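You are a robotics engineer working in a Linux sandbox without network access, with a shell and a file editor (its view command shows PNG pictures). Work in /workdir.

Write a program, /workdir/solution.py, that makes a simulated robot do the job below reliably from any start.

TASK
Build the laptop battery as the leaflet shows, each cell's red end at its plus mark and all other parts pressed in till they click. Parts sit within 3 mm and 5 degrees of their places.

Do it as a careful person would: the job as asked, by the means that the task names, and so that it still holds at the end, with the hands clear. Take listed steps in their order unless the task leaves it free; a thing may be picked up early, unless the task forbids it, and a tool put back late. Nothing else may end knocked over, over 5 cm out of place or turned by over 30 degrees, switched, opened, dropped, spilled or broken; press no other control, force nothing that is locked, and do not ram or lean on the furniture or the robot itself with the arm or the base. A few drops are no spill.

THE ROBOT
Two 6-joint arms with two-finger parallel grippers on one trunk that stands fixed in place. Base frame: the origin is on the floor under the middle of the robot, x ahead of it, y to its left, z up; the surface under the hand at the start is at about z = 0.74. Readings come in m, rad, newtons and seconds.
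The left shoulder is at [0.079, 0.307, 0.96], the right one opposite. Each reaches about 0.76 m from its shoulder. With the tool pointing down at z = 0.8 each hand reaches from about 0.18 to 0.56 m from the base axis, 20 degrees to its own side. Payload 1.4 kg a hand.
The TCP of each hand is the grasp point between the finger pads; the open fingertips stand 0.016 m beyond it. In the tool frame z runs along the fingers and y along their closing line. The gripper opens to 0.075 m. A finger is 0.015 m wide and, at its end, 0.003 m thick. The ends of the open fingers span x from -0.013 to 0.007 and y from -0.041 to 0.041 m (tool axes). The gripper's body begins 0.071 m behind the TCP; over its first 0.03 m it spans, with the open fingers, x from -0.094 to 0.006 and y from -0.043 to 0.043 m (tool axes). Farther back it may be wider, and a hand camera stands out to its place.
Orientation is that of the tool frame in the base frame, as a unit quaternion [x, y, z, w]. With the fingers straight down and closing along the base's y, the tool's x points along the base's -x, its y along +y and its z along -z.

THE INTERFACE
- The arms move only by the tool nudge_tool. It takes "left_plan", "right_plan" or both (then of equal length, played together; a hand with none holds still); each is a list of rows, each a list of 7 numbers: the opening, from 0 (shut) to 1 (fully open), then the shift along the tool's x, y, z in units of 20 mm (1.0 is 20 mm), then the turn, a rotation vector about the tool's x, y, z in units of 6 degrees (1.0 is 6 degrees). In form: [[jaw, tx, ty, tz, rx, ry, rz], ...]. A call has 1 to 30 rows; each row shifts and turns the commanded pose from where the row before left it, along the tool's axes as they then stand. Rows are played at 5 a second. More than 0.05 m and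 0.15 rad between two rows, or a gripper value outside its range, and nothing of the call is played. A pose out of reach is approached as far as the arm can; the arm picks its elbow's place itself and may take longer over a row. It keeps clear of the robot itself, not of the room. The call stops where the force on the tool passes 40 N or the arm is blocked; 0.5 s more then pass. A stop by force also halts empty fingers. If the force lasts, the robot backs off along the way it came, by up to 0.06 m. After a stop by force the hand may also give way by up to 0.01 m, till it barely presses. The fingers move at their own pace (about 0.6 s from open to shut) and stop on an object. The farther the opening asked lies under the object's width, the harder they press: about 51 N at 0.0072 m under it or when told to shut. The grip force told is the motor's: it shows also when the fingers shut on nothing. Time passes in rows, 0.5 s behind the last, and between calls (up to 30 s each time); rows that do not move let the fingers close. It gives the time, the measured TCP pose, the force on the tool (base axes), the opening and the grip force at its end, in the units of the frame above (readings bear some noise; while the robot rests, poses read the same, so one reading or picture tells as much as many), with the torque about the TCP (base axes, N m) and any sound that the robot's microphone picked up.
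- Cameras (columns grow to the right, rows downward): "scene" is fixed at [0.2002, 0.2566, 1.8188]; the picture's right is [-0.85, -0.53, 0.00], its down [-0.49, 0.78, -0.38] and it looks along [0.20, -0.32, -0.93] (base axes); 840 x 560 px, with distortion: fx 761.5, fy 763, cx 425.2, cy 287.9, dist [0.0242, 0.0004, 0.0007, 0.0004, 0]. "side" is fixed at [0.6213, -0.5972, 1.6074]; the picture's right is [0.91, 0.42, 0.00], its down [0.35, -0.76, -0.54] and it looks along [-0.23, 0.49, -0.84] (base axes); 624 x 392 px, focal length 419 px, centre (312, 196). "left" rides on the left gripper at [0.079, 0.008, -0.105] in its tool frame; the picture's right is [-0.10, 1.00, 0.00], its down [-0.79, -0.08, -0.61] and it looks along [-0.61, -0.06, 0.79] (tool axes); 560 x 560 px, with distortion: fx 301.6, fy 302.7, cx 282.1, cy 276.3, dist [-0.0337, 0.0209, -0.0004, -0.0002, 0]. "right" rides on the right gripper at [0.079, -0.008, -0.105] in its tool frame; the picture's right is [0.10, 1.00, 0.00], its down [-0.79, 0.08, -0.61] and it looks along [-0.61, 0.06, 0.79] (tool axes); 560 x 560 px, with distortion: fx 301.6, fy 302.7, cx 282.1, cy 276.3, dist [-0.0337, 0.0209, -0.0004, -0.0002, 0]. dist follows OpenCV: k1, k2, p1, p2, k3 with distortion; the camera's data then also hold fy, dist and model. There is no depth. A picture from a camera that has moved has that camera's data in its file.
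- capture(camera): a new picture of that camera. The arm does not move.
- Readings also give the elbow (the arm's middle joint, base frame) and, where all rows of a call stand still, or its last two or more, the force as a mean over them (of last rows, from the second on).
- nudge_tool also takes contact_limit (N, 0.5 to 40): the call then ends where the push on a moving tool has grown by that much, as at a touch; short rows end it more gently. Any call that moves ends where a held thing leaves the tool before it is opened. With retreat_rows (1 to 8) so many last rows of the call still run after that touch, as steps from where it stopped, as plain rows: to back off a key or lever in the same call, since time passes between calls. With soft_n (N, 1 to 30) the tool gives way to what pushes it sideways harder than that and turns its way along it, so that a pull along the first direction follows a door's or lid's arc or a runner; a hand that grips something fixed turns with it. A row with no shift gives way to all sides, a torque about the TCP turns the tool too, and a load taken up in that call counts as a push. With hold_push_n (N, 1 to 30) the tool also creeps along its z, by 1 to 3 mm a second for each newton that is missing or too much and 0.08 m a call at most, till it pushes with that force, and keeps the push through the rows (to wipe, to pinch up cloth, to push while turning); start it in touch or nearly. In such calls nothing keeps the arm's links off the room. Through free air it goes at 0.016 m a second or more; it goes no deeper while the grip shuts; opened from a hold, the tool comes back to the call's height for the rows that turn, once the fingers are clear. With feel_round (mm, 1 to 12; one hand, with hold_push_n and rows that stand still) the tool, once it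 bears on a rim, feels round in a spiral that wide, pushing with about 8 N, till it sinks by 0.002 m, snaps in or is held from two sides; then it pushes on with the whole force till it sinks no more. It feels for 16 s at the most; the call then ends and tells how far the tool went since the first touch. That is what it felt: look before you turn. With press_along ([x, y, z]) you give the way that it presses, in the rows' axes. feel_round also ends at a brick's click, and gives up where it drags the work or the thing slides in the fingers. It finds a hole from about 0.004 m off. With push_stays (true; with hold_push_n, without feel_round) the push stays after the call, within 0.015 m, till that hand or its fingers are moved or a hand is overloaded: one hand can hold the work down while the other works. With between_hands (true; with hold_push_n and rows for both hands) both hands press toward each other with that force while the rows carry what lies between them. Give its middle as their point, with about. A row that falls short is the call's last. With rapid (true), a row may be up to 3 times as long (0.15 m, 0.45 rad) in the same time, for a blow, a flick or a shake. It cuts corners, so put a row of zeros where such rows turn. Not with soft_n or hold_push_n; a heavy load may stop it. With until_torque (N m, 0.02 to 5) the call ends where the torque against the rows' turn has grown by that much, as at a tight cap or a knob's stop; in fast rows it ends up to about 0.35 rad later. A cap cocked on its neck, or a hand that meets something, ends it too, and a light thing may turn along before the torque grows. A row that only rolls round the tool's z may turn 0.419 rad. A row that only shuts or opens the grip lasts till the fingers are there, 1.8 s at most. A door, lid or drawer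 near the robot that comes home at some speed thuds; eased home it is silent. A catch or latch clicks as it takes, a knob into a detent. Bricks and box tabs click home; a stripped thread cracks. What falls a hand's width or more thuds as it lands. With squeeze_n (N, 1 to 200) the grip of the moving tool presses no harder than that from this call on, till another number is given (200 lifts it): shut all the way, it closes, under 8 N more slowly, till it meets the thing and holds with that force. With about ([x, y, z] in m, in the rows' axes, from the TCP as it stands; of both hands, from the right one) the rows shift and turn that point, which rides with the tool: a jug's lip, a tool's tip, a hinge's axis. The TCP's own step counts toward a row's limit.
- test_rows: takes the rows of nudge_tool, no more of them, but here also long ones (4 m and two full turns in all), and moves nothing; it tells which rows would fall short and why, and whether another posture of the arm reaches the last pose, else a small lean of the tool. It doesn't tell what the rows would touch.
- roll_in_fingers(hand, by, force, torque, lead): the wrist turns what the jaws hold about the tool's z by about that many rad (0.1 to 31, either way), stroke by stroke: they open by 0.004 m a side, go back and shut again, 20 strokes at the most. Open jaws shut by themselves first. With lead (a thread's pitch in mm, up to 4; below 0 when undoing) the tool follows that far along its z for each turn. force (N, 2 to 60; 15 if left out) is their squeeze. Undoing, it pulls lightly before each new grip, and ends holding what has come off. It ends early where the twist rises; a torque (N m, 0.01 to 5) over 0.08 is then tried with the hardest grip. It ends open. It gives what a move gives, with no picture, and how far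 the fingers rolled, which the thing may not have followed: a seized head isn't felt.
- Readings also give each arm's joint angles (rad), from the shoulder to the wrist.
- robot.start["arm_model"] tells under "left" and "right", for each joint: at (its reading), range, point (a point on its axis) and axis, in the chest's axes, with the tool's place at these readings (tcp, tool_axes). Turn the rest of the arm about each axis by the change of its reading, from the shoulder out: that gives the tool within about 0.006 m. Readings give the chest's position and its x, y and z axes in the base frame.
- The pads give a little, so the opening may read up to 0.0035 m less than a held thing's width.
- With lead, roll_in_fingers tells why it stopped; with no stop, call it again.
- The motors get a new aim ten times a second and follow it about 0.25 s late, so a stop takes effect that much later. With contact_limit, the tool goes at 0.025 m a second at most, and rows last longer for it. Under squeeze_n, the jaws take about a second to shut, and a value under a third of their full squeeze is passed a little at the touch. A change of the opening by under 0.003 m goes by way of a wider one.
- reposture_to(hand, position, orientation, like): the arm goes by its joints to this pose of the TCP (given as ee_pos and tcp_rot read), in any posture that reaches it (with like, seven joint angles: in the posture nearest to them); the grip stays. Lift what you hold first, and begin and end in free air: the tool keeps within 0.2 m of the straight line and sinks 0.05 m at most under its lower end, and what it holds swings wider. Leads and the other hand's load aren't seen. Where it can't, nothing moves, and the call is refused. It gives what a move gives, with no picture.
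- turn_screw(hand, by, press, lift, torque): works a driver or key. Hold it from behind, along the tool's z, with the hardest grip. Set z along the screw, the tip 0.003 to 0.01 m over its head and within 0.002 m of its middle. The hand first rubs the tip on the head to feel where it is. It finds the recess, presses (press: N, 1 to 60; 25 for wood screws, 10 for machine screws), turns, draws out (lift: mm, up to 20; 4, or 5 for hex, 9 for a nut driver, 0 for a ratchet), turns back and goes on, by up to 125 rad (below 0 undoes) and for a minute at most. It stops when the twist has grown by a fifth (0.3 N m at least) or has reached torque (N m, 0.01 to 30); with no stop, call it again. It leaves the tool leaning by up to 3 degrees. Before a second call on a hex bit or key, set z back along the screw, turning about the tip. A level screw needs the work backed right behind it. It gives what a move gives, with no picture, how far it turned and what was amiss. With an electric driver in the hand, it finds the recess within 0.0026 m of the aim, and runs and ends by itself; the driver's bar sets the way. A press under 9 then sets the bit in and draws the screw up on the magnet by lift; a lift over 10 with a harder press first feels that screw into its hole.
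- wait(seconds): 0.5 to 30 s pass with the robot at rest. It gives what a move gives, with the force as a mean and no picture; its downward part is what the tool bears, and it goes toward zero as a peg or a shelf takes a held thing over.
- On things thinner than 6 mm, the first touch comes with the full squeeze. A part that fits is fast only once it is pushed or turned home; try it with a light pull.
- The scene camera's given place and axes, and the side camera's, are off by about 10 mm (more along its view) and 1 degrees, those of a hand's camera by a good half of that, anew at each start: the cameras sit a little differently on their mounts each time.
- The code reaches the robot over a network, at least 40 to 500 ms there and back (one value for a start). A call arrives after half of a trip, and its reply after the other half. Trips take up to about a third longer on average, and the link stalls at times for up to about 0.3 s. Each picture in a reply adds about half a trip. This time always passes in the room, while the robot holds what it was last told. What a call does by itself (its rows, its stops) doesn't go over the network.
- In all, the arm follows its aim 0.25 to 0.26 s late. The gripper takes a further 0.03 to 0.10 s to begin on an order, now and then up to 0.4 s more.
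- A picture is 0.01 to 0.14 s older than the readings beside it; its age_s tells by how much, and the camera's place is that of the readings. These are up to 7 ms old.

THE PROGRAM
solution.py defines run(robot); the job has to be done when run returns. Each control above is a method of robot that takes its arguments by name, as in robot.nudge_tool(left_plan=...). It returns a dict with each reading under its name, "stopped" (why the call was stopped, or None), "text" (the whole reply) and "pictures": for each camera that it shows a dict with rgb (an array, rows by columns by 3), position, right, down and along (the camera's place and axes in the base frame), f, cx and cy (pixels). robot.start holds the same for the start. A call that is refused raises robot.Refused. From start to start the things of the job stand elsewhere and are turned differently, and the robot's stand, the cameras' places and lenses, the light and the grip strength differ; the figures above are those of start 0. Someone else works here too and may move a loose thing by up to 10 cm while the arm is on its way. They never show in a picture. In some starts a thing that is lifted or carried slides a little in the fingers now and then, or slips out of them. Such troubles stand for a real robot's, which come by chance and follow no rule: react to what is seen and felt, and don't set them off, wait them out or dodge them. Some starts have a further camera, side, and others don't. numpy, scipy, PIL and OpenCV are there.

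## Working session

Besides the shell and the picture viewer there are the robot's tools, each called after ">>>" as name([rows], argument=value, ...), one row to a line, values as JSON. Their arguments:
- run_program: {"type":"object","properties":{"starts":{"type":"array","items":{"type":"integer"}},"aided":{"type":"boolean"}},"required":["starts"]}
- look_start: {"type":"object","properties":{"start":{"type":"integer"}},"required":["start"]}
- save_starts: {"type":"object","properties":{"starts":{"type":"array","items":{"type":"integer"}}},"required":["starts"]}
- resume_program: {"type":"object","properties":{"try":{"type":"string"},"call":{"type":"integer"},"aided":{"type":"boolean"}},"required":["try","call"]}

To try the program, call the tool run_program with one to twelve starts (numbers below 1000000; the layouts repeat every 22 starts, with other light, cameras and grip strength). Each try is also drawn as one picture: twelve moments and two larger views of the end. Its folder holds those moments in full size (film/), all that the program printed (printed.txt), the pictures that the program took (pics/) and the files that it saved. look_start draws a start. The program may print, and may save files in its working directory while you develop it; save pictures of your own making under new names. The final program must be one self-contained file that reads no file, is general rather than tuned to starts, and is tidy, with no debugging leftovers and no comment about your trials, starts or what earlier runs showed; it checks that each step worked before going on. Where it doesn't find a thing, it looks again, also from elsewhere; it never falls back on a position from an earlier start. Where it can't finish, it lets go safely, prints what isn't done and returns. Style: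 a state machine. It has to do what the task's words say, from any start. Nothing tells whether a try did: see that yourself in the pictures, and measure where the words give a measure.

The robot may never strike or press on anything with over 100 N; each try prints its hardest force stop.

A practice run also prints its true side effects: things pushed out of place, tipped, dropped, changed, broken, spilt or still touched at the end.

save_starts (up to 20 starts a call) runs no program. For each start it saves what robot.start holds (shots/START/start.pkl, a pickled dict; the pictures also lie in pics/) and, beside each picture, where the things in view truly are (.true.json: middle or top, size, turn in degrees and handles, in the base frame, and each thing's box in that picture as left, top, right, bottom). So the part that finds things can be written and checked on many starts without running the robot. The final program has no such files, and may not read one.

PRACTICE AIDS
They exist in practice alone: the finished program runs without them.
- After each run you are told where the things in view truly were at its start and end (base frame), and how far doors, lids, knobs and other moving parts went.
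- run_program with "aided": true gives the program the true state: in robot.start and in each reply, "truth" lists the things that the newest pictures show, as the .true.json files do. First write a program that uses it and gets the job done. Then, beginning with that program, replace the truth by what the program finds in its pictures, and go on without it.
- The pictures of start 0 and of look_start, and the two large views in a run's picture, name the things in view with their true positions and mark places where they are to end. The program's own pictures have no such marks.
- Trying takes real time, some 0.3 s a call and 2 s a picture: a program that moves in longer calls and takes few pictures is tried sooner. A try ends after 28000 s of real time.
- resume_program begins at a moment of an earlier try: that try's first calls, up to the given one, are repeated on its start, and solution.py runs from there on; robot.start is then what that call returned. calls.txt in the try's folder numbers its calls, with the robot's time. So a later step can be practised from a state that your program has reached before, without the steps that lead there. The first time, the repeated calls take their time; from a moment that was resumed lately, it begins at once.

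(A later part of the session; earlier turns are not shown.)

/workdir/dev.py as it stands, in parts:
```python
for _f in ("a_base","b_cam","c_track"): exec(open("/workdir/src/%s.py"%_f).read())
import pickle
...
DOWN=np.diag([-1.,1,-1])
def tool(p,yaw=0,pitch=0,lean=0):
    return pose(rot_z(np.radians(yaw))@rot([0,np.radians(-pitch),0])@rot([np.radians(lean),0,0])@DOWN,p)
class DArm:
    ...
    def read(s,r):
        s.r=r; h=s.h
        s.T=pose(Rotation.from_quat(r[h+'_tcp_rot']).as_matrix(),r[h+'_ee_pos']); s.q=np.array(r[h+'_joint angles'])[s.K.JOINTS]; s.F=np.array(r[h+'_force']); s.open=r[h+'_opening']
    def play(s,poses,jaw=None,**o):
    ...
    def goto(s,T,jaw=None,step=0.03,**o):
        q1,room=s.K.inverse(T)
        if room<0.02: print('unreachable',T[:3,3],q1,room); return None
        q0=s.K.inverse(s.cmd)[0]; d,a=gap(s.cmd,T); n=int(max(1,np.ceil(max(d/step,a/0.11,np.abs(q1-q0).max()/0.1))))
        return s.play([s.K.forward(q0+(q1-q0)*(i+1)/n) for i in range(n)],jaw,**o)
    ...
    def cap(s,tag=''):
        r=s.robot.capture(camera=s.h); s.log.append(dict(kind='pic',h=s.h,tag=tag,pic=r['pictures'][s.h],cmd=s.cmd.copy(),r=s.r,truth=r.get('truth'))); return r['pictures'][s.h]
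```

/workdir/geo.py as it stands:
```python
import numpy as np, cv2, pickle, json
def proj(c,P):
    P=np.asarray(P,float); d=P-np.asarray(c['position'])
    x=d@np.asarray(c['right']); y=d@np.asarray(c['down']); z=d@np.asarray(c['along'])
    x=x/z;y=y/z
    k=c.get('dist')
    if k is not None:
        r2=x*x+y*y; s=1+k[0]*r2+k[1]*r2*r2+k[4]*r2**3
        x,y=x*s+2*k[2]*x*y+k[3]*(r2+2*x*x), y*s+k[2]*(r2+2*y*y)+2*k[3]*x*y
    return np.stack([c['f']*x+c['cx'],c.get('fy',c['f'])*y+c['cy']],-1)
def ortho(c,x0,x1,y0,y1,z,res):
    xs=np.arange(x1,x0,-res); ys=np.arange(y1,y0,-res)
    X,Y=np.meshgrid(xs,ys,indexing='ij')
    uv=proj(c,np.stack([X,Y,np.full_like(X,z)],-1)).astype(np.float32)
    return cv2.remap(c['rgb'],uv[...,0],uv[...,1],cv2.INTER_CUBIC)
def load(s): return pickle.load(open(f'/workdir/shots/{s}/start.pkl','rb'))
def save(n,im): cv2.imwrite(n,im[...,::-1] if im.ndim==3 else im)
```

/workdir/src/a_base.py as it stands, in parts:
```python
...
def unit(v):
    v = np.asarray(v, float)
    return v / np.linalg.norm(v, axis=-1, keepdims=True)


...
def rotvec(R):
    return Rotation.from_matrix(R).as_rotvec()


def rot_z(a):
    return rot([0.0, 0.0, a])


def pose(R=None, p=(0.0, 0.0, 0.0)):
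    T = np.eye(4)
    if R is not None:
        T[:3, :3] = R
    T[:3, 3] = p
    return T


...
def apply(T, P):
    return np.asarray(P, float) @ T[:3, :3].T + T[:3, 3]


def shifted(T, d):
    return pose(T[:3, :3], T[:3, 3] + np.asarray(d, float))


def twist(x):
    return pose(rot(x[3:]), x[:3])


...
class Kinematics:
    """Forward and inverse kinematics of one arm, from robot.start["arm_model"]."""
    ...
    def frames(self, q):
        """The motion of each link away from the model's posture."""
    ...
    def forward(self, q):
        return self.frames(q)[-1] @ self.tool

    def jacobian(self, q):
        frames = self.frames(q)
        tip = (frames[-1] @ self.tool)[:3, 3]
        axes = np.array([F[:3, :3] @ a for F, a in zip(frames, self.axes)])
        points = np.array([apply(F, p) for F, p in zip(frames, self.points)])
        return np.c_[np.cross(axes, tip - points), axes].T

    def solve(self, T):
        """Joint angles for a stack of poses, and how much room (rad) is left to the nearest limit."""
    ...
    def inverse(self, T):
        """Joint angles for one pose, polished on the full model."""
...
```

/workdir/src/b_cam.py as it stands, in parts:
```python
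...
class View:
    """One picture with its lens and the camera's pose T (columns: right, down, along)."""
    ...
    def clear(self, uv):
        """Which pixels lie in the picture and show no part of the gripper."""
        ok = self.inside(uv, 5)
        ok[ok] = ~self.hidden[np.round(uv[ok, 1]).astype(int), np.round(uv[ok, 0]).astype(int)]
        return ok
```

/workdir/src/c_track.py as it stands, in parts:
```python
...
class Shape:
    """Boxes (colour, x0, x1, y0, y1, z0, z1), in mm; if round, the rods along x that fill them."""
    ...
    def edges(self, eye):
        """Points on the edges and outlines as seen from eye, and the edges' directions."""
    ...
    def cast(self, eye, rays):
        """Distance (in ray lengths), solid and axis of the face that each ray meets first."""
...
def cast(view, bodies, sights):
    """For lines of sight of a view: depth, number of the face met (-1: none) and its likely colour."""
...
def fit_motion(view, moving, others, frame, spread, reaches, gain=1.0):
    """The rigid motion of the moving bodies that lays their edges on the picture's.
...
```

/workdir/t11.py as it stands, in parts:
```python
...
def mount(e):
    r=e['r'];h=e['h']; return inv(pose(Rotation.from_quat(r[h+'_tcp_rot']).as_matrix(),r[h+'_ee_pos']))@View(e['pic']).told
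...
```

```bash
cd /workdir; cat > src/d_grip.py <<'E'


# ---------------------------------------------------------------- the gripper in its own camera

TIP = 16 * MM
FULL_OPENING = 0.075
FINGER_Z = np.array([-62.0, -50.0, -38.0, -11.2, -8.0, 6.0, 12.0, 16.0]) * MM
FINGER_THICK = np.array([27.0, 25.0, 18.6, 7.44, 6.87, 4.4, 3.34, 2.63]) * MM
FINGER_BACK = np.array([-60.0, -52.0, -43.4, -25.1, -22.9, -13.0, -7.1, -3.9]) * MM
FINGER_FRONT = 7 * MM


def finger_section(z):
    return np.interp(z, FINGER_Z, FINGER_THICK), np.interp(z, FINGER_Z, FINGER_BACK)


def finger_outline(opening):
    """Points on the fingers' outlines (tool frame), the outlines' directions, and the way out of the finger."""
    points, ways, outs = [], [], []
    z = np.linspace(15 * MM, -37 * MM, 40)
    thick, back = finger_section(z)
    for s in (-1, 1):
        lines = [(np.c_[FINGER_FRONT + 0 * z, s * (opening / 2 + thick), z], (0, s, 0)),
                 (np.c_[back, s * opening / 2 + 0 * z, z], (0, -s, 0)),
                 (np.array([[FINGER_FRONT, s * (opening / 2 + t), TIP] for t in np.linspace(0.8, 2, 12) * MM]), (0, 0, 1))]
        for line, out in lines:
            points.append(line)
            ways.append(unit(np.gradient(line, axis=0)))
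            outs.append(np.tile(out, (len(line), 1)))
    return np.vstack(points), np.vstack(ways), np.vstack(outs)


def fit_mount(views, mount, opening):
    """The camera's true pose in the tool frame, from the fingers' outline in pictures with one opening."""
    view, tone = views[0], np.mean([v.tone.mean(2) for v in views], 0)
    points, ways, outs = finger_outline(opening)
    x, prior = np.zeros(6), np.diag(1 / np.array([0.006] * 3 + [0.01] * 3) ** 2)

    def place(x):
        return pose(rot(x[3:]) @ mount[:3, :3], mount[:3, 3] + x[:3])

    def pixels(x, P):
        return view.pixels(apply(inv(place(x)), P))

    for turn, reach in enumerate((40, 8, 4, 2, 2)):
        uv = pixels(x, points)
        along = unit(pixels(x, points + 1e-4 * ways) - uv)
        normal = np.c_[-along[:, 1], along[:, 0]]
        normal *= np.sign(((pixels(x, points + 1e-4 * outs) - uv) * normal).sum(1))[:, None]
        J = np.stack([((pixels(x + 1e-5 * e, points) - uv) * normal).sum(1) / 1e-5 for e in np.eye(6)], 1)
        shifts = np.arange(-reach - 1, reach + 1.01, 0.25)
        at = (uv[:, None] + shifts[:, None] * normal[:, None]).astype(np.float32)
        profile = cv2.remap(tone, at[..., 0], at[..., 1], cv2.INTER_CUBIC)
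        dark = np.percentile(cv2.remap(tone, *(uv - 3 * normal).astype(np.float32).T[:, :, None], cv2.INTER_LINEAR), 20)
        rise = (profile[:, 8:] - profile[:, :-8]) * np.clip((dark + 3.0 - profile[:, :-8]) / 1.5, 0, 1)
        if turn == 0:
            grid = np.mgrid[-12:12.1:0.75, -12:12.1:0.75, -15:15.1:1.0].reshape(3, -1) * MM
            soft = cv2.GaussianBlur(np.clip(rise, 0, 2), (0, 1), 5)
            moved = ((view.pixels(apply(inv(mount), points[::2, None] - grid.T)) - uv[::2, None]) * normal[::2, None]).sum(2)
            index = np.clip(np.round((moved + reach) * 4).astype(int), 0, soft.shape[1] - 1)
            x[:3] = grid[:, np.take_along_axis(soft[::2], index, 1).sum(0).argmax()]
            continue
        shift, good, step = shifts[4:-4][rise.argmax(1)], rise.max(1) > 0.6, np.zeros(6)
        for _ in range(8):
            weight = good / (1 + ((shift - J @ step) / (reach / 5)) ** 2)
            step = np.linalg.solve((J.T * weight) @ J + prior, J.T @ (weight * shift) - prior @ x)
        x += step
    return place(x), float((good & (abs(shift - J @ step) < 0.8)).mean())


def gripper_mask(view, mount, opening):
    """The pixels that the fingers and the gripper's body cover."""
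    mask, to_camera = np.zeros((view.height, view.width), np.uint8), inv(mount)
    hulls = [np.array([[x, y, z] for x in (-0.07, 0.008) for y in (-0.07, -0.02, 0.02, 0.07) for z in (-0.06, -0.1)])]
    for s in (-1, 1):
        rings = [[[x, s * (opening / 2 + y), z] for x in (back, FINGER_FRONT) for y in (0, thick)]
                 for z, thick, back in zip(FINGER_Z, FINGER_THICK, FINGER_BACK)]
        hulls += [np.array(a + b) for a, b in zip(rings, rings[1:])]
    for hull in hulls:
        uv = np.clip(view.pixels(apply(to_camera, hull)), -2000, 2000)
        cv2.fillConvexPoly(mask, cv2.convexHull(np.round(uv).astype(np.int32)), 1)
    return cv2.dilate(mask, np.ones((5, 5), np.uint8)) > 0
E
sed -i 's#"c_track")#"c_track","d_grip")#' dev.py
cat >> dev.py <<'E'
NOM={'left':pose(rot([-0.4973,-0.548,1.6005]),[0.079,0.008,-0.1053]),'right':pose(rot([-0.5338,-0.4834,1.4137]),[0.079,-0.008,-0.1053])}
def overlay(v,bodies,scale=3,col=(255,255,0),gamma=0.6):
    im=cv2.resize((255*(v.rgb/255.)**gamma).astype(np.uint8),None,fx=scale,fy=scale,interpolation=cv2.INTER_CUBIC)
    for sh,T in bodies:
        X=apply(T,sh.edges(apply(inv(T),v.T[:3,3]))[0]); C=apply(inv(v.T),X); uv=v.pixels(C); k=np.nonzero(v.clear(uv)&(C[:,2]>0.02))[0]
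        if len(k)==0: continue
        k=k[cast(v,bodies,C[k]/C[k,2:])[0]>C[k,2]-0.4*MM]
        for u in uv[k]: im[int((u[1]+.5)*scale),int((u[0]+.5)*scale)]=col
    return im
def sheet(ims,cols,name='v/a.png'):
    ims=list(ims)
    while len(ims)%cols: ims.append(ims[0]*0)
    cv2.imwrite('/workdir/'+name,np.vstack([np.hstack(ims[i:i+cols]) for i in range(0,len(ims),cols)])[...,::-1])
E
cat > t13.py <<'E'
exec(open('dev.py').read())
out=[]
for s in range(40):
    st=pickle.load(open(f'shots/{s}/start.pkl','rb'))
    for h in ('left','right'):
        M,q=fit_mount([View(st['pictures'][h])],NOM[h],0.0749); out.append(np.r_[(M[:3,3]-NOM[h][:3,3])*1000,np.degrees(rotvec(M[:3,:3]@NOM[h][:3,:3].T)),q])
out=np.array(out); print(out[:8].round(2)); ok=out[:,6]>0.5; print(ok.sum(),out[ok].mean(0),out[ok].std(0),out.min(0),out.max(0))
E
time python3 t13.py
```

```text
[[ 0.27  2.77  4.41  0.49 -0.14 -0.27  0.84]
 [ 0.13  1.53 11.82 -0.43 -0.32  0.14  0.85]
 [-9.15 -4.81  9.97  0.04  0.29 -0.15  0.91]
 [ 7.58 -0.44 -8.55  0.   -0.04  0.34  0.84]
 [ 5.26  6.39  5.38  0.45  0.68  0.25  0.83]
 [ 0.46 -3.24  6.37 -0.21  0.33  0.28  0.8 ]
 [ 5.58  5.51 -3.93  0.19  0.07 -0.19  0.82]
 [ 2.55 -4.51 -3.76  0.3   0.49  0.09  0.85]]
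80 [ 1.1081  0.3279  0.664  -0.0364  0.1852  0.0439  0.8688] [5.126  3.3576 6.0816 0.2995 0.3174 0.3075 0.0527] [-11.0093  -9.4277 -13.4223  -0.749   -0.462   -0.6539   0.7554] [14.7471  8.4345 15.7451  0.4892  0.9146  0.8622  0.9946]
real	1m23.623s
user	0m52.844s
sys	0m13.534s
```

```bash
cd /workdir
cat > src/e_parts.py <<'E'


# ---------------------------------------------------------------- the kit

def tray_shape():
    """The tray in its jig. Origin: between the cell rows on the tray's floor; x to the back, y to the left."""
    solids = [("jig", -33.55, 43.55, -145.9, 145.9, -4.0, -3.65), ("tray", -22.75, 32.8, -135, 135, -3.65, -0.05),
              ("rim", -22.75, -20.5, -112.1, 112.1, 0, 8.15), ("rim", 30.5, 32.8, -112.1, 112.1, 0, 8.15),
              ("rim", 20.5, 22.6, -109.85, 109.85, 0, 8.15),
              ("jig", -29.3, -25.2, -60.8, 60.8, -3.65, 0.6), ("jig", 35.2, 39.3, -60.8, 60.8, -3.65, 0.6)]
    for y in (-71, 0, 71):
        solids += [("rim", -1.36, 1.36, y - 32.3, y + 32.3, 0, 8.05)]
        for x in (-11, 11):
            solids += [("plus", x - 6.25, x + 6.25, y - 22.4, y - 18.8, -0.05, 0),
                       ("plus", x - 1.8, x + 1.8, y - 26.85, y - 14.35, -0.05, 0),
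                       ("minus", x - 1.8, x + 1.8, y + 15.55, y + 25.65, -0.05, 0)]
    for s in (-1, 1):
        solids += [("rim", -20.5, 30.5, s * 109.85, s * 112.1, 0, 8.15), ("jig", -7.5, 17.5, s * 137.25, s * 141.7, -3.65, 0.6)]
    return Shape(solids, spacing=2.0)


TRAY = tray_shape()
E
sed -i 's#"d_grip")#"d_grip","e_parts")#' dev.py; sed -i 's/np.mgrid\[-12:12.1:0.75, -12:12.1:0.75, -15:15.1:1.0\]/np.mgrid[-18:18.1:1.0, -13:13.1:0.8, -20:20.1:1.25]/; s/enumerate((40, 8, 4, 2, 2))/enumerate((50, 8, 4, 2, 2))/' src/d_grip.py
export OMP_NUM_THREADS=1
cat > t14.py <<'E'
exec(open('dev.py').read())
log=pickle.load(open('runs/005_start0/log.pkl','rb')); st=log[0]['r']
h='right'; K=Kinematics(st['arm_model'][h],pose(np.array(st['chest axes']).T,st['chest position']))
pics=[e for e in log if e['kind']=='pic' and e['h']==h]
M,_=fit_mount([View(e['pic']) for e in pics[:20]],NOM[h],0.0749); print(M[:3,3]-NOM[h][:3,3])
Tt=pose(None,[0.452,-0.099,0.747]); out=[]; corr=pose(rot_z(np.radians(0.9)))
prevq=None
for e in pics:
    v=View(e['pic']); Tr=v.told@inv(NOM[h]); v.T=pose(rot_z(0.015)@Tr[:3,:3],Tr[:3,3])@M; v.hidden=gripper_mask(v,M,0.0749); t=time.time()
    D,share,info=fit_motion(v,[(TRAY,Tt)],[],v.T,[.005]*3+[.02]*3,[14,6,3,2]); T=inv(D)@v.T@inv(M)
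    q=K.inverse(Tr)[0]; qc=K.inverse(e['cmd'])[0]
    out.append((q,qc,T,share,e['tag'],Tr))
    if e['tag']=='tray' or len(out)%3==0: print(e['tag'],round(share,2),((T[:3,3]-Tr[:3,3])*1000).round(1),np.degrees(rotvec(T[:3,:3]@Tr[:3,:3].T)).round(1),((K.inverse(T)[0]-q)*1000).round(0),((qc-q)*1000).round(0),round(time.time()-t,2))
pickle.dump(out,open('cal0.pkl','wb'))
E
python3 t14.py
```

```text
[0.0002 0.0011 0.012 ]
tray 0.82 [-0.6  1.9 -1.8] [-0.3  0.3  1. ] [  8.   9.  -9.   6.   5. -11.] [ -2.  22. -18.  -2.   4.  -5.] 0.19
tray 0.76 [-0.2  1.7 -2.5] [0.  0.4 0.9] [  4.   9.  -5.   2.  -2. -11.] [  5. -17.   6.  -5.   3.  -5.] 0.18
tray 0.75 [-0.9  2.6 -3. ] [-0.   0.2  0.8] [ 7.  5.  4. -8. -0. -6.] [  5. -19.  11.  -7.   7.  -8.] 0.17
tray 0.82 [-2.7  1.6 -1.9] [-0.6  0.5  1.2] [ 10.   5.  -1.   5.  10. -12.] [ -4. -12. -12.   1.  -9.   3.] 0.18
tray 0.84 [-1.3 -0.1 -1.9] [-0.6  0.4  0.6] [ 5.  8. -3.  5.  7. -7.] [  1. -14.   8. -14.   5.  -7.] 0.43
tray 0.85 [-2.2  2.2 -2.1] [-0.7  0.3  1. ] [  9.   3.   3.   1.   8. -11.] [ -1.  20. -17.  10.  -5.  -3.] 0.28
tray 0.78 [-0.3 -1.2 -2. ] [-0.7  0.2  0.8] [  3.   8.  -6.   4.  10. -12.] [ 2. 12. -8. 11. -4.  7.] 0.36
tray 0.73 [ 0.   0.4 -2.7] [-0.2  0.3  0.9] [  3.  10.  -6.   2.   2. -13.] [  2. -19.   5.  -4.  -4. -11.] 0.21
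tray 0.79 [ 0.2  1.6 -3.5] [-0.1  0.4  0.8] [  3.  10.  -4.  -3.  -2. -12.] [  2. -17.  10.  -3.   6.  -9.] 0.21
tray 0.82 [-2.6 -0.2 -3. ] [-0.7  0.6  1.2] [  6.  10.  -5.   8.   9. -15.] [ -5. -15.   5.  -3.  -5.   3.] 0.21
tray 0.89 [-1.1 -1.1 -2.3] [-0.8  0.3  0.7] [  4.   8.  -2.   3.   9. -10.] [  5. -18.   2.  -2.   7.  -3.] 0.21
tray 0.82 [-2.5  1.5 -2.5] [-1.1  0.3  0.9] [ 10.   5.   1.   3.  14. -10.] [-6.  9.  3. -2. -7. -8.] 0.31
tray 0.77 [ 0.8 -1.6 -2.6] [-0.7  0.   0.8] [  1.  12. -13.   6.  12. -13.] [ 1. 16. -9.  6. -6.  5.] 0.22
tray 0.71 [ 0.4 -0.5 -3.2] [-0.4  0.4  0.9] [  1.  14. -12.   7.   2. -14.] [  3. -13.   0.  -5.  -2.  -8.] 0.19
tray 0.78 [ 1.1  1.  -3.7] [-0.   0.4  0.7] [  0.  13. -10.   0.  -3. -13.] [  3. -10.   1.   9.   9.  -7.] 0.18
tray 0.76 [-2.4 -0.9 -3.2] [-0.9  0.5  1.3] [  5.  11.  -7.  10.  12. -17.] [ -6. -19.   8.  -8.  -6.  -0.] 0.18
tray 0.82 [-0.7 -2.4 -2.8] [-1.1  0.4  0.7] [  1.  11.  -6.   8.  11. -13.] [  1. -21.  12. -11.   7.  -8.] 0.17
tray 0.85 [-2.1  0.  -2.8] [-0.9  0.3  1. ] [  6.   6.  -0.   3.  10. -15.] [ -6.  12. -13.  12.  -6.  -8.] 0.16
tray 0.8 [ 0.7 -2.8 -3.2] [-0.7 -0.1  0.9] [ -1.  10.  -8.   3.  12. -16.] [  3.  16. -14.  13.  -7.   7.] 0.18
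tray 0.75 [ 0.9 -1.1 -3.8] [-0.5  0.5  0.9] [ -1.  22. -25.  15.   3. -16.] [  1. -17.  -4.  -2.  -1. -13.] 0.17
tray 0.8 [ 1.6  0.3 -3.8] [-0.   0.4  0.8] [ -2.  13. -10.  -1.  -2. -17.] [  0.  10.  -2.   2.   9. -11.] 0.16
tray 0.65 [-2.4 -2.2 -4.1] [-1.   0.5  1.3] [  3.  12.  -7.  10.  12. -19.] [ -5. -16.  -2.   1.  -6.   6.] 0.17
tray 0.88 [-0.3 -3.9 -3.1] [-1.2  0.4  0.7] [ -2.  11.  -7.  11.   9. -17.] [  1. -15.   4.  -7.   5. -12.] 0.17
tray 0.82 [-2.1 -0.9 -3.4] [-1.   0.1  1.1] [  5.   3.   8.  -3.  11. -17.] [ -9.  25. -28.  19.  -8. -16.] 0.16
tray 0.74 [-0.9 -5.3 -5.4] [-1.3  0.3  1. ] [ -3.  11.  -2.   6.  16. -19.] [ -1. -15.  -4.  14.  -8.   3.] 0.26
tray 0.84 [ 0.4 -4.8 -3.8] [-1.2  0.4  0.9] [ -4.  12.  -6.   9.   8. -22.] [  4. -19.  11. -13.  12.  -9.] 0.21
sweep 0.75 [ 0.7  0.7 -2.3] [-0.6  0.2  1. ] [  6.  16. -18.  10.   9. -12.] [ -3.  18. -23.  14.  -5.  -7.] 0.19
sweep 0.73 [ 0.8 -1.5 -2.6] [-0.6  0.4  0.8] [  0.  16. -17.  12.   6. -15.] [ 2.  4. -7.  5.  6.  2.] 0.2
sweep 0.78 [ 0.4 -1.  -2.8] [-0.6  0.3  0.8] [  1.  14. -13.   8.   7. -13.] [ 4. -7. -2. -2. 11.  9.] 0.2
sweep 0.76 [ 0.3 -1.1 -2.7] [-0.6  0.3  0.8] [  1.  13. -11.   7.   7. -13.] [  0.  -9. -12.   4.   6.   0.] 0.18
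sweep 0.76 [-0.1  0.8 -2.6] [-0.6  0.3  1. ] [  6.  14. -14.   8.   8. -12.] [ -7.   5. -20.  12.  -5. -10.] 0.18
sweep 0.75 [ 0.2  0.9 -2.3] [-0.7  0.4  1.1] [  6.  17. -21.  14.   8. -12.] [ -5.  16. -12.   6.  -8.  -7.] 0.21
sweep 0.75 [ 0.   1.3 -2.5] [-0.6  0.   1. ] [  8.  11.  -9.   3.  10. -11.] [ -8.  20. -19.  10. -11. -14.] 0.17
sweep 0.72 [ 0.   1.  -2.2] [-0.7  0.   1.1] [  7.  10.  -9.   4.  11. -11.] [ -5.  17. -12.  11.  -4. -11.] 0.29
sweep 0.68 [ 0.6  1.9 -2.5] [-0.6 -0.2  1. ] [  9.  11. -10.   0.  11.  -9.] [ -6.  21. -18.   9.  -8.  -8.] 0.33
sweep 0.71 [ 0.5 -0.6 -2.4] [-0.6  0.1  0.8] [  3.  10.  -8.   3.   9. -11.] [ 1.  7. -8.  4.  3.  2.] 0.29
sweep 0.72 [ 0.4 -0.7 -2.5] [-0.6  0.1  0.8] [  3.  11. -10.   5.   9. -11.] [ 4. -4.  3.  0.  9. 10.] 0.16
sweep 0.74 [ 0.8 -1.1 -3.1] [-0.5  0.3  0.8] [  1.  15. -13.   7.   6. -14.] [  5. -15.   1.  -3.  12.   4.] 0.17
sweep 0.78 [ 0.7 -1.  -3. ] [-0.6  0.3  0.8] [  1.  15. -14.   8.   7. -13.] [  2. -10. -10.   2.   9.   5.] 0.18
sweep 0.76 [ 0.4 -1.1 -3.2] [-0.6  0.3  0.8] [  1.  15. -12.   7.   7. -13.] [  1. -16.  -3.  -2.   4.   1.] 0.19
```

```bash
cd /workdir; export OMP_NUM_THREADS=1; cat > t15.py <<'E'
exec(open('dev.py').read())
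log=pickle.load(open('runs/005_start0/log.pkl','rb')); st=log[0]['r']
h='right'; K=Kinematics(st['arm_model'][h],pose(np.array(st['chest axes']).T,st['chest position']))
D=pickle.load(open('cal0.pkl','rb'))
def grav(q):
    F=K.frames(q); ms=[(1,1.2,(K.points[1]+K.points[2])/2),(2,1.0,(K.points[2]+K.points[3])/2),(3,0.45,K.points[4]),(5,0.9,apply(K.tool,[-0.04,0,-0.11]))]
    tau=np.zeros(6)
    for l,m,p in ms:
        for j in range(l+1): tau[j]+=np.cross(apply(F[l],p)-apply(F[j],K.points[j]),[0,0,-9.81*m])@(F[j][:3,:3]@K.axes[j])
    return tau
G=np.array([grav(d[0]) for d in D]); print(G[:4],G.std(0))
def states(w):
    s=np.zeros(6); out=[]; last=D[0][0]*0
    for d in D:
        s=np.clip(s+(d[0]-last)/w,-1,1); last=d[0]; out.append(s)
    return np.array(out)
for name,ug,ub,ue in (('off',0,0,0),('+grav',1,0,0),('+backlash',1,1,0),('+ecc',1,1,1)):
  for w in ((0.003,) if not ub else (0.001,0.003,0.006)):
    S=states(w)
    def res(x,raw=False):
        r=[]
        for d,g,s in zip(D,G,S):
            T=twist(x[:6])@K.forward(d[0]+x[6:12]+ug*x[12:18]*g+ub*x[18:24]*s+ue*x[30:36]*(d[0]-K.at))@twist(x[24:30])
            r.append(np.r_[(T[:3,3]-d[2][:3,3])*1000,rotvec(T[:3,:3]@d[2][:3,:3].T)*300])
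        if raw: return np.array(r)
        return np.r_[np.ravel(r),0.3*x/np.r_[.01,.01,.005,.001,.001,.01,[.02]*6,[.01]*6,[.005]*6,[.001]*3,[.005]*3,[0.02]*6]]
    s=least_squares(res,np.zeros(36),x_scale=0.01); r=res(s.x,True)
    print(name,w,'rms mm',r[:,:3].std(0).round(2),'deg',np.degrees(r[:,3:].std(0)/300).round(2)); print('    ',(s.x*1000).round(1).reshape(6,6).tolist()) if w==0.003 else 0
E
python3 t15.py
```

```text
[[ 0.     10.5101  4.503   0.1424  0.0079 -0.0001]
 [ 0.      9.5834  4.2173  0.1253 -0.0231 -0.0005]
 [ 0.      8.9992  3.8832  0.047  -0.1543 -0.0005]
 [ 0.      8.9038  4.0452  0.1264  0.0279  0.0009]] [0.     0.7416 0.2035 0.1248 0.0381 0.0005]
off 0.003 rms mm [0.56 1.05 0.4 ] deg [0.09 0.19 0.14]
     [[9.6, -3.5, -6.5, -4.9, -6.8, 2.9], [1.2, -2.9, 18.0, 2.9, -3.8, -12.0], [0.0, 0.0, 0.0, -0.0, 0.0, -0.0], [-0.0, -0.0, 0.0, -0.0, -0.0, -0.0], [-1.3, -0.8, -2.5, 4.4, -6.8, 0.1], [0.0, 0.0, 0.0, 0.0, 0.0, 0.0]]
+grav 0.003 rms mm [0.47 1.02 0.39] deg [0.08 0.18 0.14]
     [[10.3, -2.6, -6.5, -4.2, -6.9, 3.3], [1.5, -20.8, 20.1, 6.1, -1.8, -11.3], [-0.0, 1.0, 0.1, 12.0, 20.0, -1.3], [0.0, -0.0, -0.0, 0.0, 0.0, 0.0], [-1.4, -0.7, 0.2, 3.1, -6.4, 0.0], [0.0, 0.0, 0.0, 0.0, 0.0, 0.0]]
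+backlash 0.001 rms mm [0.36 0.5  0.27] deg [0.08 0.15 0.07]
+backlash 0.003 rms mm [0.34 0.47 0.29] deg [0.08 0.14 0.06]
     [[7.2, 0.5, -7.0, -1.6, -5.0, 2.2], [0.3, -24.6, -0.8, 9.2, 1.1, -14.0], [0.0, 1.5, 3.3, 11.8, 12.4, -0.1], [-2.8, -1.1, 0.4, -0.9, -1.2, -0.8], [-1.9, -0.5, -0.7, 3.1, -5.6, -0.3], [0.0, 0.0, 0.0, 0.0, 0.0, 0.0]]
+backlash 0.006 rms mm [0.35 0.56 0.29] deg [0.08 0.15 0.07]
+ecc 0.001 rms mm [0.33 0.39 0.25] deg [0.08 0.14 0.08]
+ecc 0.003 rms mm [0.32 0.36 0.28] deg [0.07 0.14 0.08]
     [[5.0, -0.0, -6.8, -1.6, -3.6, 2.1], [2.6, -15.3, -10.8, 8.7, 1.5, -13.6], [-0.0, 0.8, 4.4, 7.5, 30.3, -0.3], [-2.5, -1.1, 0.5, -0.8, -1.2, -0.4], [-1.8, -0.6, -1.7, 3.3, -4.9, -0.2], [-7.1, 2.9, 0.0, -2.9, 10.7, -0.7]]
+ecc 0.006 rms mm [0.33 0.48 0.27] deg [0.08 0.14 0.09]
```

```bash
cd /workdir; export OMP_NUM_THREADS=1; cat > t16.py <<'E'
exec(open('dev.py').read())
E=[];TAU=[];DQ=[]
for run in ('005','006'):
    log=pickle.load(open(f'runs/{run}_start0/log.pkl','rb')); st=log[0]['r']
    K={h:Kinematics(st['arm_model'][h],pose(np.array(st['chest axes']).T,st['chest position'])) for h in NOM}; last={}
    for e in log:
        if e['kind']!='move': continue
        h=e['h'];r=e['r']; q=np.array(r[h+'_joint angles'])[K[h].JOINTS]; qc=K[h].inverse(e['cmd'])[0]
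        if h=='right':
            E.append(qc-q); TAU.append(-K[h].jacobian(q).T@np.r_[r[h+'_force'],r[h+'_moment']]); DQ.append(qc-last.get(h,qc))
        last[h]=qc
E=np.array(E);TAU=np.array(TAU);DQ=np.array(DQ)
for j in range(6):
    k=np.polyfit(E[:,j],TAU[:,j],1); big=abs(DQ[:,j])>0.05; s=np.sign(DQ[big,j])
    print(j,'kp',k.round(2),'corr',np.corrcoef(E[:,j],TAU[:,j])[0,1].round(2),'lag',(E[big,j]*s).mean().round(4),'bias',(E[big,j]-s*(E[big,j]*s).mean()).mean().round(4),'sd',(E[big,j]*s).std().round(4),'tau',(TAU[big,j]*s).mean().round(2),(TAU[big,j]*s).std().round(2),big.sum())
big=(abs(DQ[:,1:4])>0.03).all(1); R=E-np.sign(DQ)*np.array([.004,.015,.008,.005,.005,.006]); print(np.corrcoef(R[big].T).round(2))
E
python3 t16.py
cat > solution.py <<'E'
exec(open('/workdir/dev.py').read())
def run(robot):
    log=[dict(kind='start',r=robot.start)]
    A=DArm(robot,'right',log)
    T0=tool([0.42,-0.2,0.85]); q0=A.K.inverse(T0)[0]; sg=np.array([1,1,-1,1,1,1])
    def rep(tag,n,rows,amp,hold,**o):
        es=[];fs=[]
        for i in range(n):
            A.play([A.K.forward(q0-sg*amp*1.6)]*2)
            A.play([A.K.forward(q0-sg*amp*(1-(k+1)/rows)) for k in range(rows)]+[T0]*hold,**o)
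            es.append(np.r_[(A.T[:3,3]-T0[:3,3])*1000,(A.q-q0)*1000*sg]); fs.append(A.F)
        es=np.array(es); print(tag,'mean',es.mean(0).round(1),'sd',es.std(0).round(1),np.mean(fs,0).round(1),np.std(fs,0).round(1),A.r['clock'])
    A.goto(T0)
    rep('1 row',10,1,0.03,0)
    rep('4 rows',10,4,0.03,0)
    rep('15 rows',10,15,0.03,0)
    rep('4 rows+hold',10,4,0.03,5)
    rep('4 rows climit',10,4,0.03,0,contact_limit=30)
    for i in range(10):
        A.play([A.K.forward(q0+sg*0.0005*(i+1))]); print(((A.T[:3,3]-T0[:3,3])*1000).round(1),A.F)
    for i in range(5):
        A.read(robot.wait(seconds=2)); print('wait',((A.T[:3,3]-T0[:3,3])*1000).round(1),A.F)
    # touch the table
    A.goto(tool([0.36,-0.33,0.80]),0); A.play([A.cmd]*3); A.cap()
    A.line(tool([0.36,-0.33,0.77]))
    for i in range(12):
        r=A.line(shifted(A.cmd,[0,0,-0.004])); print('down',A.cmd[2,3].round(4),A.T[:3,3],A.F,r['stopped'])
    A.cap('touch')
    A.line(tool([0.36,-0.33,0.79])); print(A.T[:3,3])
    r=A.line(tool([0.36,-0.33,0.72]),contact_limit=6); print(A.T[:3,3],A.F,r['stopped'],r['text'][:200])
    r=A.play([A.cmd]*3); print(A.T[:3,3],A.F)
    r=A.line(shifted(A.cmd,[0,0,0.04])); print('after up 40',A.T[:3,3],A.F)
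    r=A.play([A.cmd]*15,hold_push_n=10); print('push',A.T[:3,3],A.F,r['stopped'],r['text'][:300])
    r=A.play([A.cmd]*3); print(A.T[:3,3],A.F)
    r=A.line(shifted(A.cmd,[0,0,0.04])); print('after up 40',A.T[:3,3],A.F)
    print(robot.test_rows(right_plan=[[0,0,0,-1,0,0,0]])['text'])
    print(robot.test_rows(right_plan=[[0,-30,0,0,0,0,0]]))
    pickle.dump(log,open('log.pkl','wb'))
E
```

```text
0 kp [-0.44 -0.  ] corr -0.01 lag 0.0035 bias -0.0001 sd 0.0019 tau 0.05 0.3 55
1 kp [-12.23  -0.09] corr -0.41 lag 0.0161 bias -0.0022 sd 0.0053 tau -0.32 0.31 44
2 kp [40.03  0.01] corr 0.49 lag 0.0086 bias 0.0004 sd 0.0089 tau 0.74 0.55 50
3 kp [-25.47   0.01] corr -0.33 lag 0.008 bias 0.0004 sd 0.0058 tau -0.4 0.6 49
4 kp [ 1.04 -0.  ] corr 0.06 lag 0.007 bias 0.0008 sd 0.0026 tau 0.02 0.11 22
5 kp [0.45 0.01] corr 0.05 lag 0.007 bias -0.0008 sd 0.003 tau -0.01 0.08 55
[[ 1.    0.07  0.03 -0.09  0.22  0.61]
 [ 0.07  1.   -0.85  0.71 -0.12  0.02]
 [ 0.03 -0.85  1.   -0.86  0.05  0.06]
 [-0.09  0.71 -0.86  1.   -0.08 -0.03]
 [ 0.22 -0.12  0.05 -0.08  1.    0.04]
 [ 0.61  0.02  0.06 -0.03  0.04  1.  ]]
```

>>> run_program(starts=[0], aided=true)

```text
start 0: the program ran to its end; ended at 194 s after 142 calls; force stops 0; side effects: none; picture: runs/007_start0/film.png
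truly, at the start (base frame, m): green cell middle [0.304, 0.064, 0.749], turned 171.0 degrees; green cell middle [0.314, -0.044, 0.749], turned -85.0 degrees; green cell middle [0.434, 0.125, 0.753], turned -90.0 degrees; green cell middle [0.476, 0.125, 0.753], turned -90.0 degrees; green cell middle [0.518, 0.125, 0.753], turned -90.0 degrees; green cell middle [0.683, 0.191, 0.749], turned 89.0 degrees; orange contact plate middle [0.373, -0.202, 0.749], turned 42.0 degrees; orange contact plate middle [0.392, -0.037, 0.749], turned 162.0 degrees; orange contact plate middle [0.542, -0.192, 0.749], turned 68.0 degrees; orange contact plate middle [0.317, -0.175, 0.749], turned 106.0 degrees; green protection board middle [0.506, -0.289, 0.748], turned 63.0 degrees; white connector block middle [0.528, -0.008, 0.749], turned -97.0 degrees; blue charge gauge middle [0.392, -0.277, 0.748], turned -4.0 degrees; yellow heat sensor middle [0.507, 0.188, 0.748], turned -55.0 degrees; black battery lid middle [0.594, -0.05, 0.749], turned -87.0 degrees; red locking tab middle [0.287, -0.219, 0.748], turned 129.0 degrees
truly, at the end (base frame, m): green cell middle [0.304, 0.064, 0.749], turned 171.0 degrees; green cell middle [0.314, -0.044, 0.749], turned -85.0 degrees; green cell middle [0.434, 0.125, 0.753], turned -90.0 degrees; green cell middle [0.476, 0.125, 0.753], turned -90.0 degrees; green cell middle [0.518, 0.125, 0.753], turned -90.0 degrees; green cell middle [0.683, 0.191, 0.749], turned 89.0 degrees; orange contact plate middle [0.373, -0.202, 0.749], turned 42.0 degrees; orange contact plate middle [0.392, -0.037, 0.749], turned 162.0 degrees; orange contact plate middle [0.542, -0.192, 0.749], turned 68.0 degrees; orange contact plate middle [0.317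, -0.175, 0.749], turned 106.0 degrees; green protection board middle [0.506, -0.289, 0.748], turned 63.0 degrees; white connector block middle [0.528, -0.008, 0.749], turned -97.0 degrees; blue charge gauge middle [0.392, -0.277, 0.748], turned -4.0 degrees; yellow heat sensor middle [0.507, 0.188, 0.748], turned -55.0 degrees; black battery lid middle [0.594, -0.05, 0.749], turned -87.0 degrees; red locking tab middle [0.287, -0.219, 0.748], turned 129.0 degrees
that pose from this posture; short by 0.408 m and 0.0 rad; no clear posture reaches the last pose from here)", 'truth': [{'name': 'green cell', 'centre': [0.304, 0.064, 0.749], 'size': [0.065, 0.018, 0.018], 'yaw': 171.0, 'tilt': 0, 'foot_top_z': [0.74, 0.758]}, {'name': 'green cell', 'centre': [0.314, -0.044, 0.749], 'size': [0.065, 0.018, 0.018], 'yaw': -85.0, 'tilt': 0, 'foot_top_z': [0.74, 0.758]}, {'name': 'green cell', 'centre': [0.434, 0.125, 0.753], 'size': [0.065, 0.018, 0.018], 'yaw': -90.0, 'tilt': 0, 'foot_top_z': [0.744, 0.762]}, {'name': 'green cell', 'centre': [0.476, 0.125, 0.753], 'size': [0.065, 0.018, 0.018], 'yaw': -90.0, 'tilt': 0, 'foot_top_z': [0.744, 0.762]}, {'name': 'green cell', 'centre': [0.518, 0.125, 0.753], 'size': [0.065, 0.018, 0.018], 'yaw': -90.0, 'tilt': 1, 'foot_top_z': [0.744, 0.762]}, {'name': 'green cell', 'centre': [0.683, 0.191, 0.749], 'size': [0.065, 0.018, 0.018], 'yaw': 89.0, 'tilt': 4, 'foot_top_z': [0.739, 0.759]}, {'name': 'orange contact plate', 'centre': [0.373, -0.202, 0.749], 'size': [0.005, 0.04, 0.018], 'yaw': 42.0, 'tilt': 0, 'foot_top_z': [0.74, 0.758]}, {'name': 'orange contact plate', 'centre': [0.392, -0.037, 0.749], 'size': [0.005, 0.04, 0.018], 'yaw': 162.0, 'tilt': 0, 'foot_top_z': [0.74, 0.758]}, {'name': 'orange contact plate', 'centre': [0.542, -0.192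, 0.749], 'size': [0.005, 0.04, 0.018], 'yaw': 68.0, 'tilt': 0, 'foot_top_z': [0.74, 0.758]}, {'name': 'orange contact plate', 'centre': [0.317, -0.175, 0.749], 'size': [0.005, 0.04, 0.018], 'yaw': 106.0, 'tilt': 0, 'foot_top_z': [0.74, 0.758]}, {'name': 'green protection board', 'centre': [0.506, -0.289, 0.748], 'size': [0.08, 0.007, 0.016], 'yaw': 63.0, 'tilt': 0, 'foot_top_z': [0.74, 0.756]}, {'name': 'white connector block', 'centre': [0.528, -0.008, 0.749], 'size': [0.038, 0.007, 0.018], 'yaw': -97.0, 'tilt': 0, 'foot_top_z': [0.74, 0.758]}, {'name': 'blue charge gauge', 'centre': [0.392, -0.277, 0.748], 'size': [0.026, 0.007, 0.017], 'yaw': -4.0, 'tilt': 0, 'foot_top_z': [0.74, 0.757]}, {'name': 'yellow heat sensor', 'centre': [0.507, 0.188, 0.748], 'size': [0.016, 0.007, 0.017], 'yaw': -55.0, 'tilt': 0, 'foot_top_z': [0.74, 0.757]}, {'name': 'black battery lid', 'centre': [0.594, -0.05, 0.749], 'size': [0.23, 0.06, 0.018], 'yaw': -87.0, 'tilt': 0, 'foot_top_z': [0.74, 0.758]}, {'name': 'red locking tab', 'centre': [0.287, -0.219, 0.748], 'size': [0.014, 0.03, 0.016], 'yaw': 129.0, 'tilt': 0, 'foot_top_z': [0.74, 0.756]}], 'pictures': {}}
```

```bash
cd /workdir; cut -c1-400 runs/007_start0/printed.txt | grep -v "^left_\|^right_\|^chest" | head -40
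```

```text
1 row mean [  1.3  -0.6   3.9  -5.2 -15.9  -7.4  -6.8  -5.7  -5.7] sd [0.9 0.6 0.9 1.4 3.2 7.  5.1 1.7 1.9] [-1.8 -0.8  0. ] [1.4 0.6 0.6] 19.6
4 rows mean [  0.4  -0.7   1.8  -5.7 -12.2 -11.3  -9.4  -8.2 -10.2] sd [0.5 0.4 0.7 1.2 3.7 4.1 3.8 2.5 1.6] [-1.7 -0.9 -0. ] [1.2 0.5 0.7] 43.0
15 rows mean [ -1.8   1.9  -1.7   3.1 -12.7 -26.7 -23.8  -5.7  -1.6] sd [1.5 1.3 1.9 4.3 3.6 9.8 8.5 2.2 4. ] [-2.  -0.9 -0.1] [1.2 0.5 0.5] 88.6
4 rows+hold mean [ -3.4   3.9  -5.1   9.2 -12.  -40.  -38.1  -5.9  -0.9] sd [0.6 0.5 0.5 1.9 2.6 4.  3.2 1.4 1.6] [-1.8 -0.7 -0.1] [0.4 0.6 0.5] 122.1
4 rows climit mean [ -3.8   4.3  -5.7  10.7 -11.9 -42.5 -40.5  -5.3  -1.1] sd [0.6 0.8 0.6 1.8 4.  5.2 3.7 1.3 2.1] [-1.8 -0.9 -0.1] [1.2 0.5 0.3] 146.5
[-2.6  4.9 -6.2] [-2.3 -0.4 -0.3]
[-2.5  5.  -6.1] [-1.1 -0.9 -0.4]
[-2.4  5.1 -6.2] [-0.4 -0.9  0.5]
[-2.5  5.1 -6.2] [-0.6  0.3  0.2]
[-2.5  5.1 -6.2] [-1.3 -0.5  0.4]
[-3.   6.3 -6.2] [0.2 0.1 1.3]
[-3.2  6.  -6.4] [-1.4  0.2 -0.1]
[-3.2  6.1 -6.3] [-1.9 -1.1 -0.8]
[-3.2  6.2 -6.4] [-0.8 -0.4 -0.4]
[-3.2  6.2 -6.4] [-2.1 -1.6  0.5]
wait [-3.1  6.3 -6.4] [-0.8 -0.2 -0.4]
wait [-3.1  6.4 -6.4] [-0.2 -0.5  0.2]
wait [-3.1  6.5 -6.4] [-1.9 -0.7  0.6]
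wait [-3.   6.5 -6.5] [-1.1 -0.5  0.5]
wait [-3.   6.6 -6.5] [-1.4 -0.1  0.1]
down 0.766 [ 0.361  -0.3248  0.7605] [-0.7  0.3  1.7] None
down 0.762 [ 0.3613 -0.325   0.7569] [0.4 0.3 1.5] None
down 0.758 [ 0.3609 -0.3252  0.7546] [0.1 0.1 3.4] None
down 0.754 [ 0.3609 -0.3253  0.7544] [-0.4  0.7  6.3] None
down 0.75 [ 0.3609 -0.3254  0.7542] [0.  0.7 9.6] None
down 0.746 [ 0.3609 -0.3254  0.7539] [-1.4  1.1 10.5] None
down 0.742 [ 0.3608 -0.3255  0.7536] [-1.6  0.9 15.2] None
down 0.738 [ 0.3609 -0.3254  0.7534] [-1.5  0.7 16.6] None
down 0.734 [ 0.3609 -0.3254  0.7533] [-0.4 -0.4 19.3] None
down 0.73 [ 0.3609 -0.3254  0.7532] [-2.2  0.6 20.7] None
down 0.726 [ 0.3611 -0.3251  0.7529] [-3.3 -0.3 27.1] None
down 0.722 [ 0.361  -0.3252  0.7525] [-3.3  1.  27.2] None
[ 0.3538 -0.3256  0.7759]
STOP stopped in row 5 (right hand): the force on the tool changed by as much as was asked; the commanded pose now lies on the row's line, as far along as the tool got
[ 0.36   -0.3256  0.7552] [ 0.7 -0.3  1.1] stopped in row 5 (right hand): the force on the tool changed by as much as was asked; the commanded pose now lies on the row's line, as far along as the tool got clock: 185.1
l
[ 0.36   -0.3256  0.7552] [ 0.   0.6 -0.3]
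after up 40 [ 0.3545 -0.325   0.7884] [ 0.2 -1.1 -0.8]
push [ 0.3632 -0.326   0.7544] [-0.5  1.7  9.3] None clock: 191.5
[ 0.3632 -0.326   0.7544] [-1.1 -0.7 10.1]
```

```bash
cd /workdir
cat > solution.py <<'E'
exec(open('/workdir/dev.py').read())
def run(robot):
    log=[dict(kind='start',r=robot.start)]
    A=DArm(robot,'right',log)
    A.goto(tool([0.36,-0.2,0.87]))
    def meas():
        out=[]
        for s in (1,-1,1,-1):
            A.read(robot.nudge_tool(right_plan=[[1,0,s,0,0,0,s],[1,0,0,0,0,0,-s],[1,0,0,0,0,0,0]])) if 0 else None
            A.read(robot.nudge_tool(right_plan=[[1,0,s,0,0,0,0],[1,0,0,0,0,0,s],[1,0,0,0,0,0,0],[1,0,0,0,0,0,-s],[1,0,-s,0,0,0,0]]))
            out.append(np.r_[A.T[:3,3]*1000,np.degrees(rotvec(A.T[:3,:3]@DOWN.T))])
        return np.mean(out,0)
    m=meas()
    for d in (0.002,0.0035,0.007,0.013,-0.0255):
        for i in range(5): robot.nudge_tool(right_plan=[[1,0,d,0,0,0,0]]*30)
        n=meas(); print('shift',d,'want',round(d*150*20,1),(n-m).round(1)); m=n
    for d in (0.002,0.007,0.013,-0.022):
        for i in range(5): robot.nudge_tool(right_plan=[[1,0,0,0,0,0,d]]*30)
        n=meas(); print('turn',d,'want',round(d*150*6,1),(n-m).round(1)); m=n
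    for i in range(10): robot.nudge_tool(right_plan=[[1,0,1,0,0,0,1],[1,0,0,0,0,0,-1],[1,0,-1,0,0,0,0]])
    n=meas(); print('order (0 if shift first)',(n-m).round(1)); m=n
    for i in range(10): robot.nudge_tool(right_plan=[[1,0,1.5,0,0,0,0]]+[[1,0,-0.1,0,0,0,0]]*15)
    n=meas(); print('asym',(n-m).round(1)); m=n
    for i in range(10):
        robot.nudge_tool(right_plan=[[1,0,0,1.5,0,0,0]]); robot.nudge_tool(right_plan=[[1,0,0,-0.1,0,0,0]]*15)
    n=meas(); print('asym calls',(n-m).round(1)); m=n
E
```

```text
(no output)
```

>>> run_program(starts=[0], aided=true)

```text
start 0: the program ran to its end; ended at 473 s after 138 calls; force stops 0; side effects: none; picture: runs/008_start0/film.png
truly, at the start (base frame, m): green cell middle [0.304, 0.064, 0.749], turned 171.0 degrees; green cell middle [0.314, -0.044, 0.749], turned -85.0 degrees; green cell middle [0.434, 0.125, 0.753], turned -90.0 degrees; green cell middle [0.476, 0.125, 0.753], turned -90.0 degrees; green cell middle [0.518, 0.125, 0.753], turned -90.0 degrees; green cell middle [0.683, 0.191, 0.749], turned 89.0 degrees; orange contact plate middle [0.373, -0.202, 0.749], turned 42.0 degrees; orange contact plate middle [0.392, -0.037, 0.749], turned 162.0 degrees; orange contact plate middle [0.542, -0.192, 0.749], turned 68.0 degrees; orange contact plate middle [0.317, -0.175, 0.749], turned 106.0 degrees; green protection board middle [0.506, -0.289, 0.748], turned 63.0 degrees; white connector block middle [0.528, -0.008, 0.749], turned -97.0 degrees; blue charge gauge middle [0.392, -0.277, 0.748], turned -4.0 degrees; yellow heat sensor middle [0.507, 0.188, 0.748], turned -55.0 degrees; black battery lid middle [0.594, -0.05, 0.749], turned -87.0 degrees; red locking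 tab middle [0.287, -0.219, 0.748], turned 129.0 degrees
truly, at the end (base frame, m): green cell middle [0.304, 0.064, 0.749], turned 171.0 degrees; green cell middle [0.314, -0.044, 0.749], turned -85.0 degrees; green cell middle [0.434, 0.125, 0.753], turned -90.0 degrees; green cell middle [0.476, 0.125, 0.753], turned -90.0 degrees; green cell middle [0.518, 0.125, 0.753], turned -90.0 degrees; green cell middle [0.683, 0.191, 0.749], turned 89.0 degrees; orange contact plate middle [0.373, -0.202, 0.749], turned 42.0 degrees; orange contact plate middle [0.392, -0.037, 0.749], turned 162.0 degrees; orange contact plate middle [0.542, -0.192, 0.749], turned 68.0 degrees; orange contact plate middle [0.317, -0.175, 0.749], turned 106.0 degrees; green protection board middle [0.506, -0.289, 0.748], turned 63.0 degrees; white connector block middle [0.528, -0.008, 0.749], turned -97.0 degrees; blue charge gauge middle [0.392, -0.277, 0.748], turned -4.0 degrees; yellow heat sensor middle [0.507, 0.188, 0.748], turned -55.0 degrees; black battery lid middle [0.594, -0.05, 0.749], turned -87.0 degrees; red locking tab middle [0.287, -0.219, 0.748], turned 129.0 degrees
shift 0.002 want 6.0 [-0.2 -0.8  0.1 -0.1 -0.1 -0. ]
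shift 0.0035 want 10.5 [ 0.1 14.7 -0.6 -0.   0.1  0.1]
shift 0.007 want 21.0 [ 0.2 14.7  1.3  0.1 -0.2 -0.1]
shift 0.013 want 39.0 [-0.4 45.  -1.  -0.1  0.3 -0. ]
shift -0.0255 want -76.5 [ -1.4 -74.4  -1.5  -0.1   0.1  -0. ]
turn 0.002 want 1.8 [ 1.6  0.2  1.   0.1 -0.2 -1.5]
turn 0.007 want 6.3 [ 0.7  0.3  1.2  0.  -0.2 -6. ]
turn 0.013 want 11.7 [ -1.4   0.4  -0.8  -0.    0.2 -12. ]
turn -0.022 want -19.8 [ 1.  -0.9  0.5  0.2 -0.2 19.6]
order (0 if shift first) [-0.4 -0.5 -1.4 -0.3  0.3 -0.1]
asym [0.3 0.4 0.6 0.1 0.1 0.1]
asym calls [-0.4 -0.8 -0.   0.1 -0.1  0. ]
```

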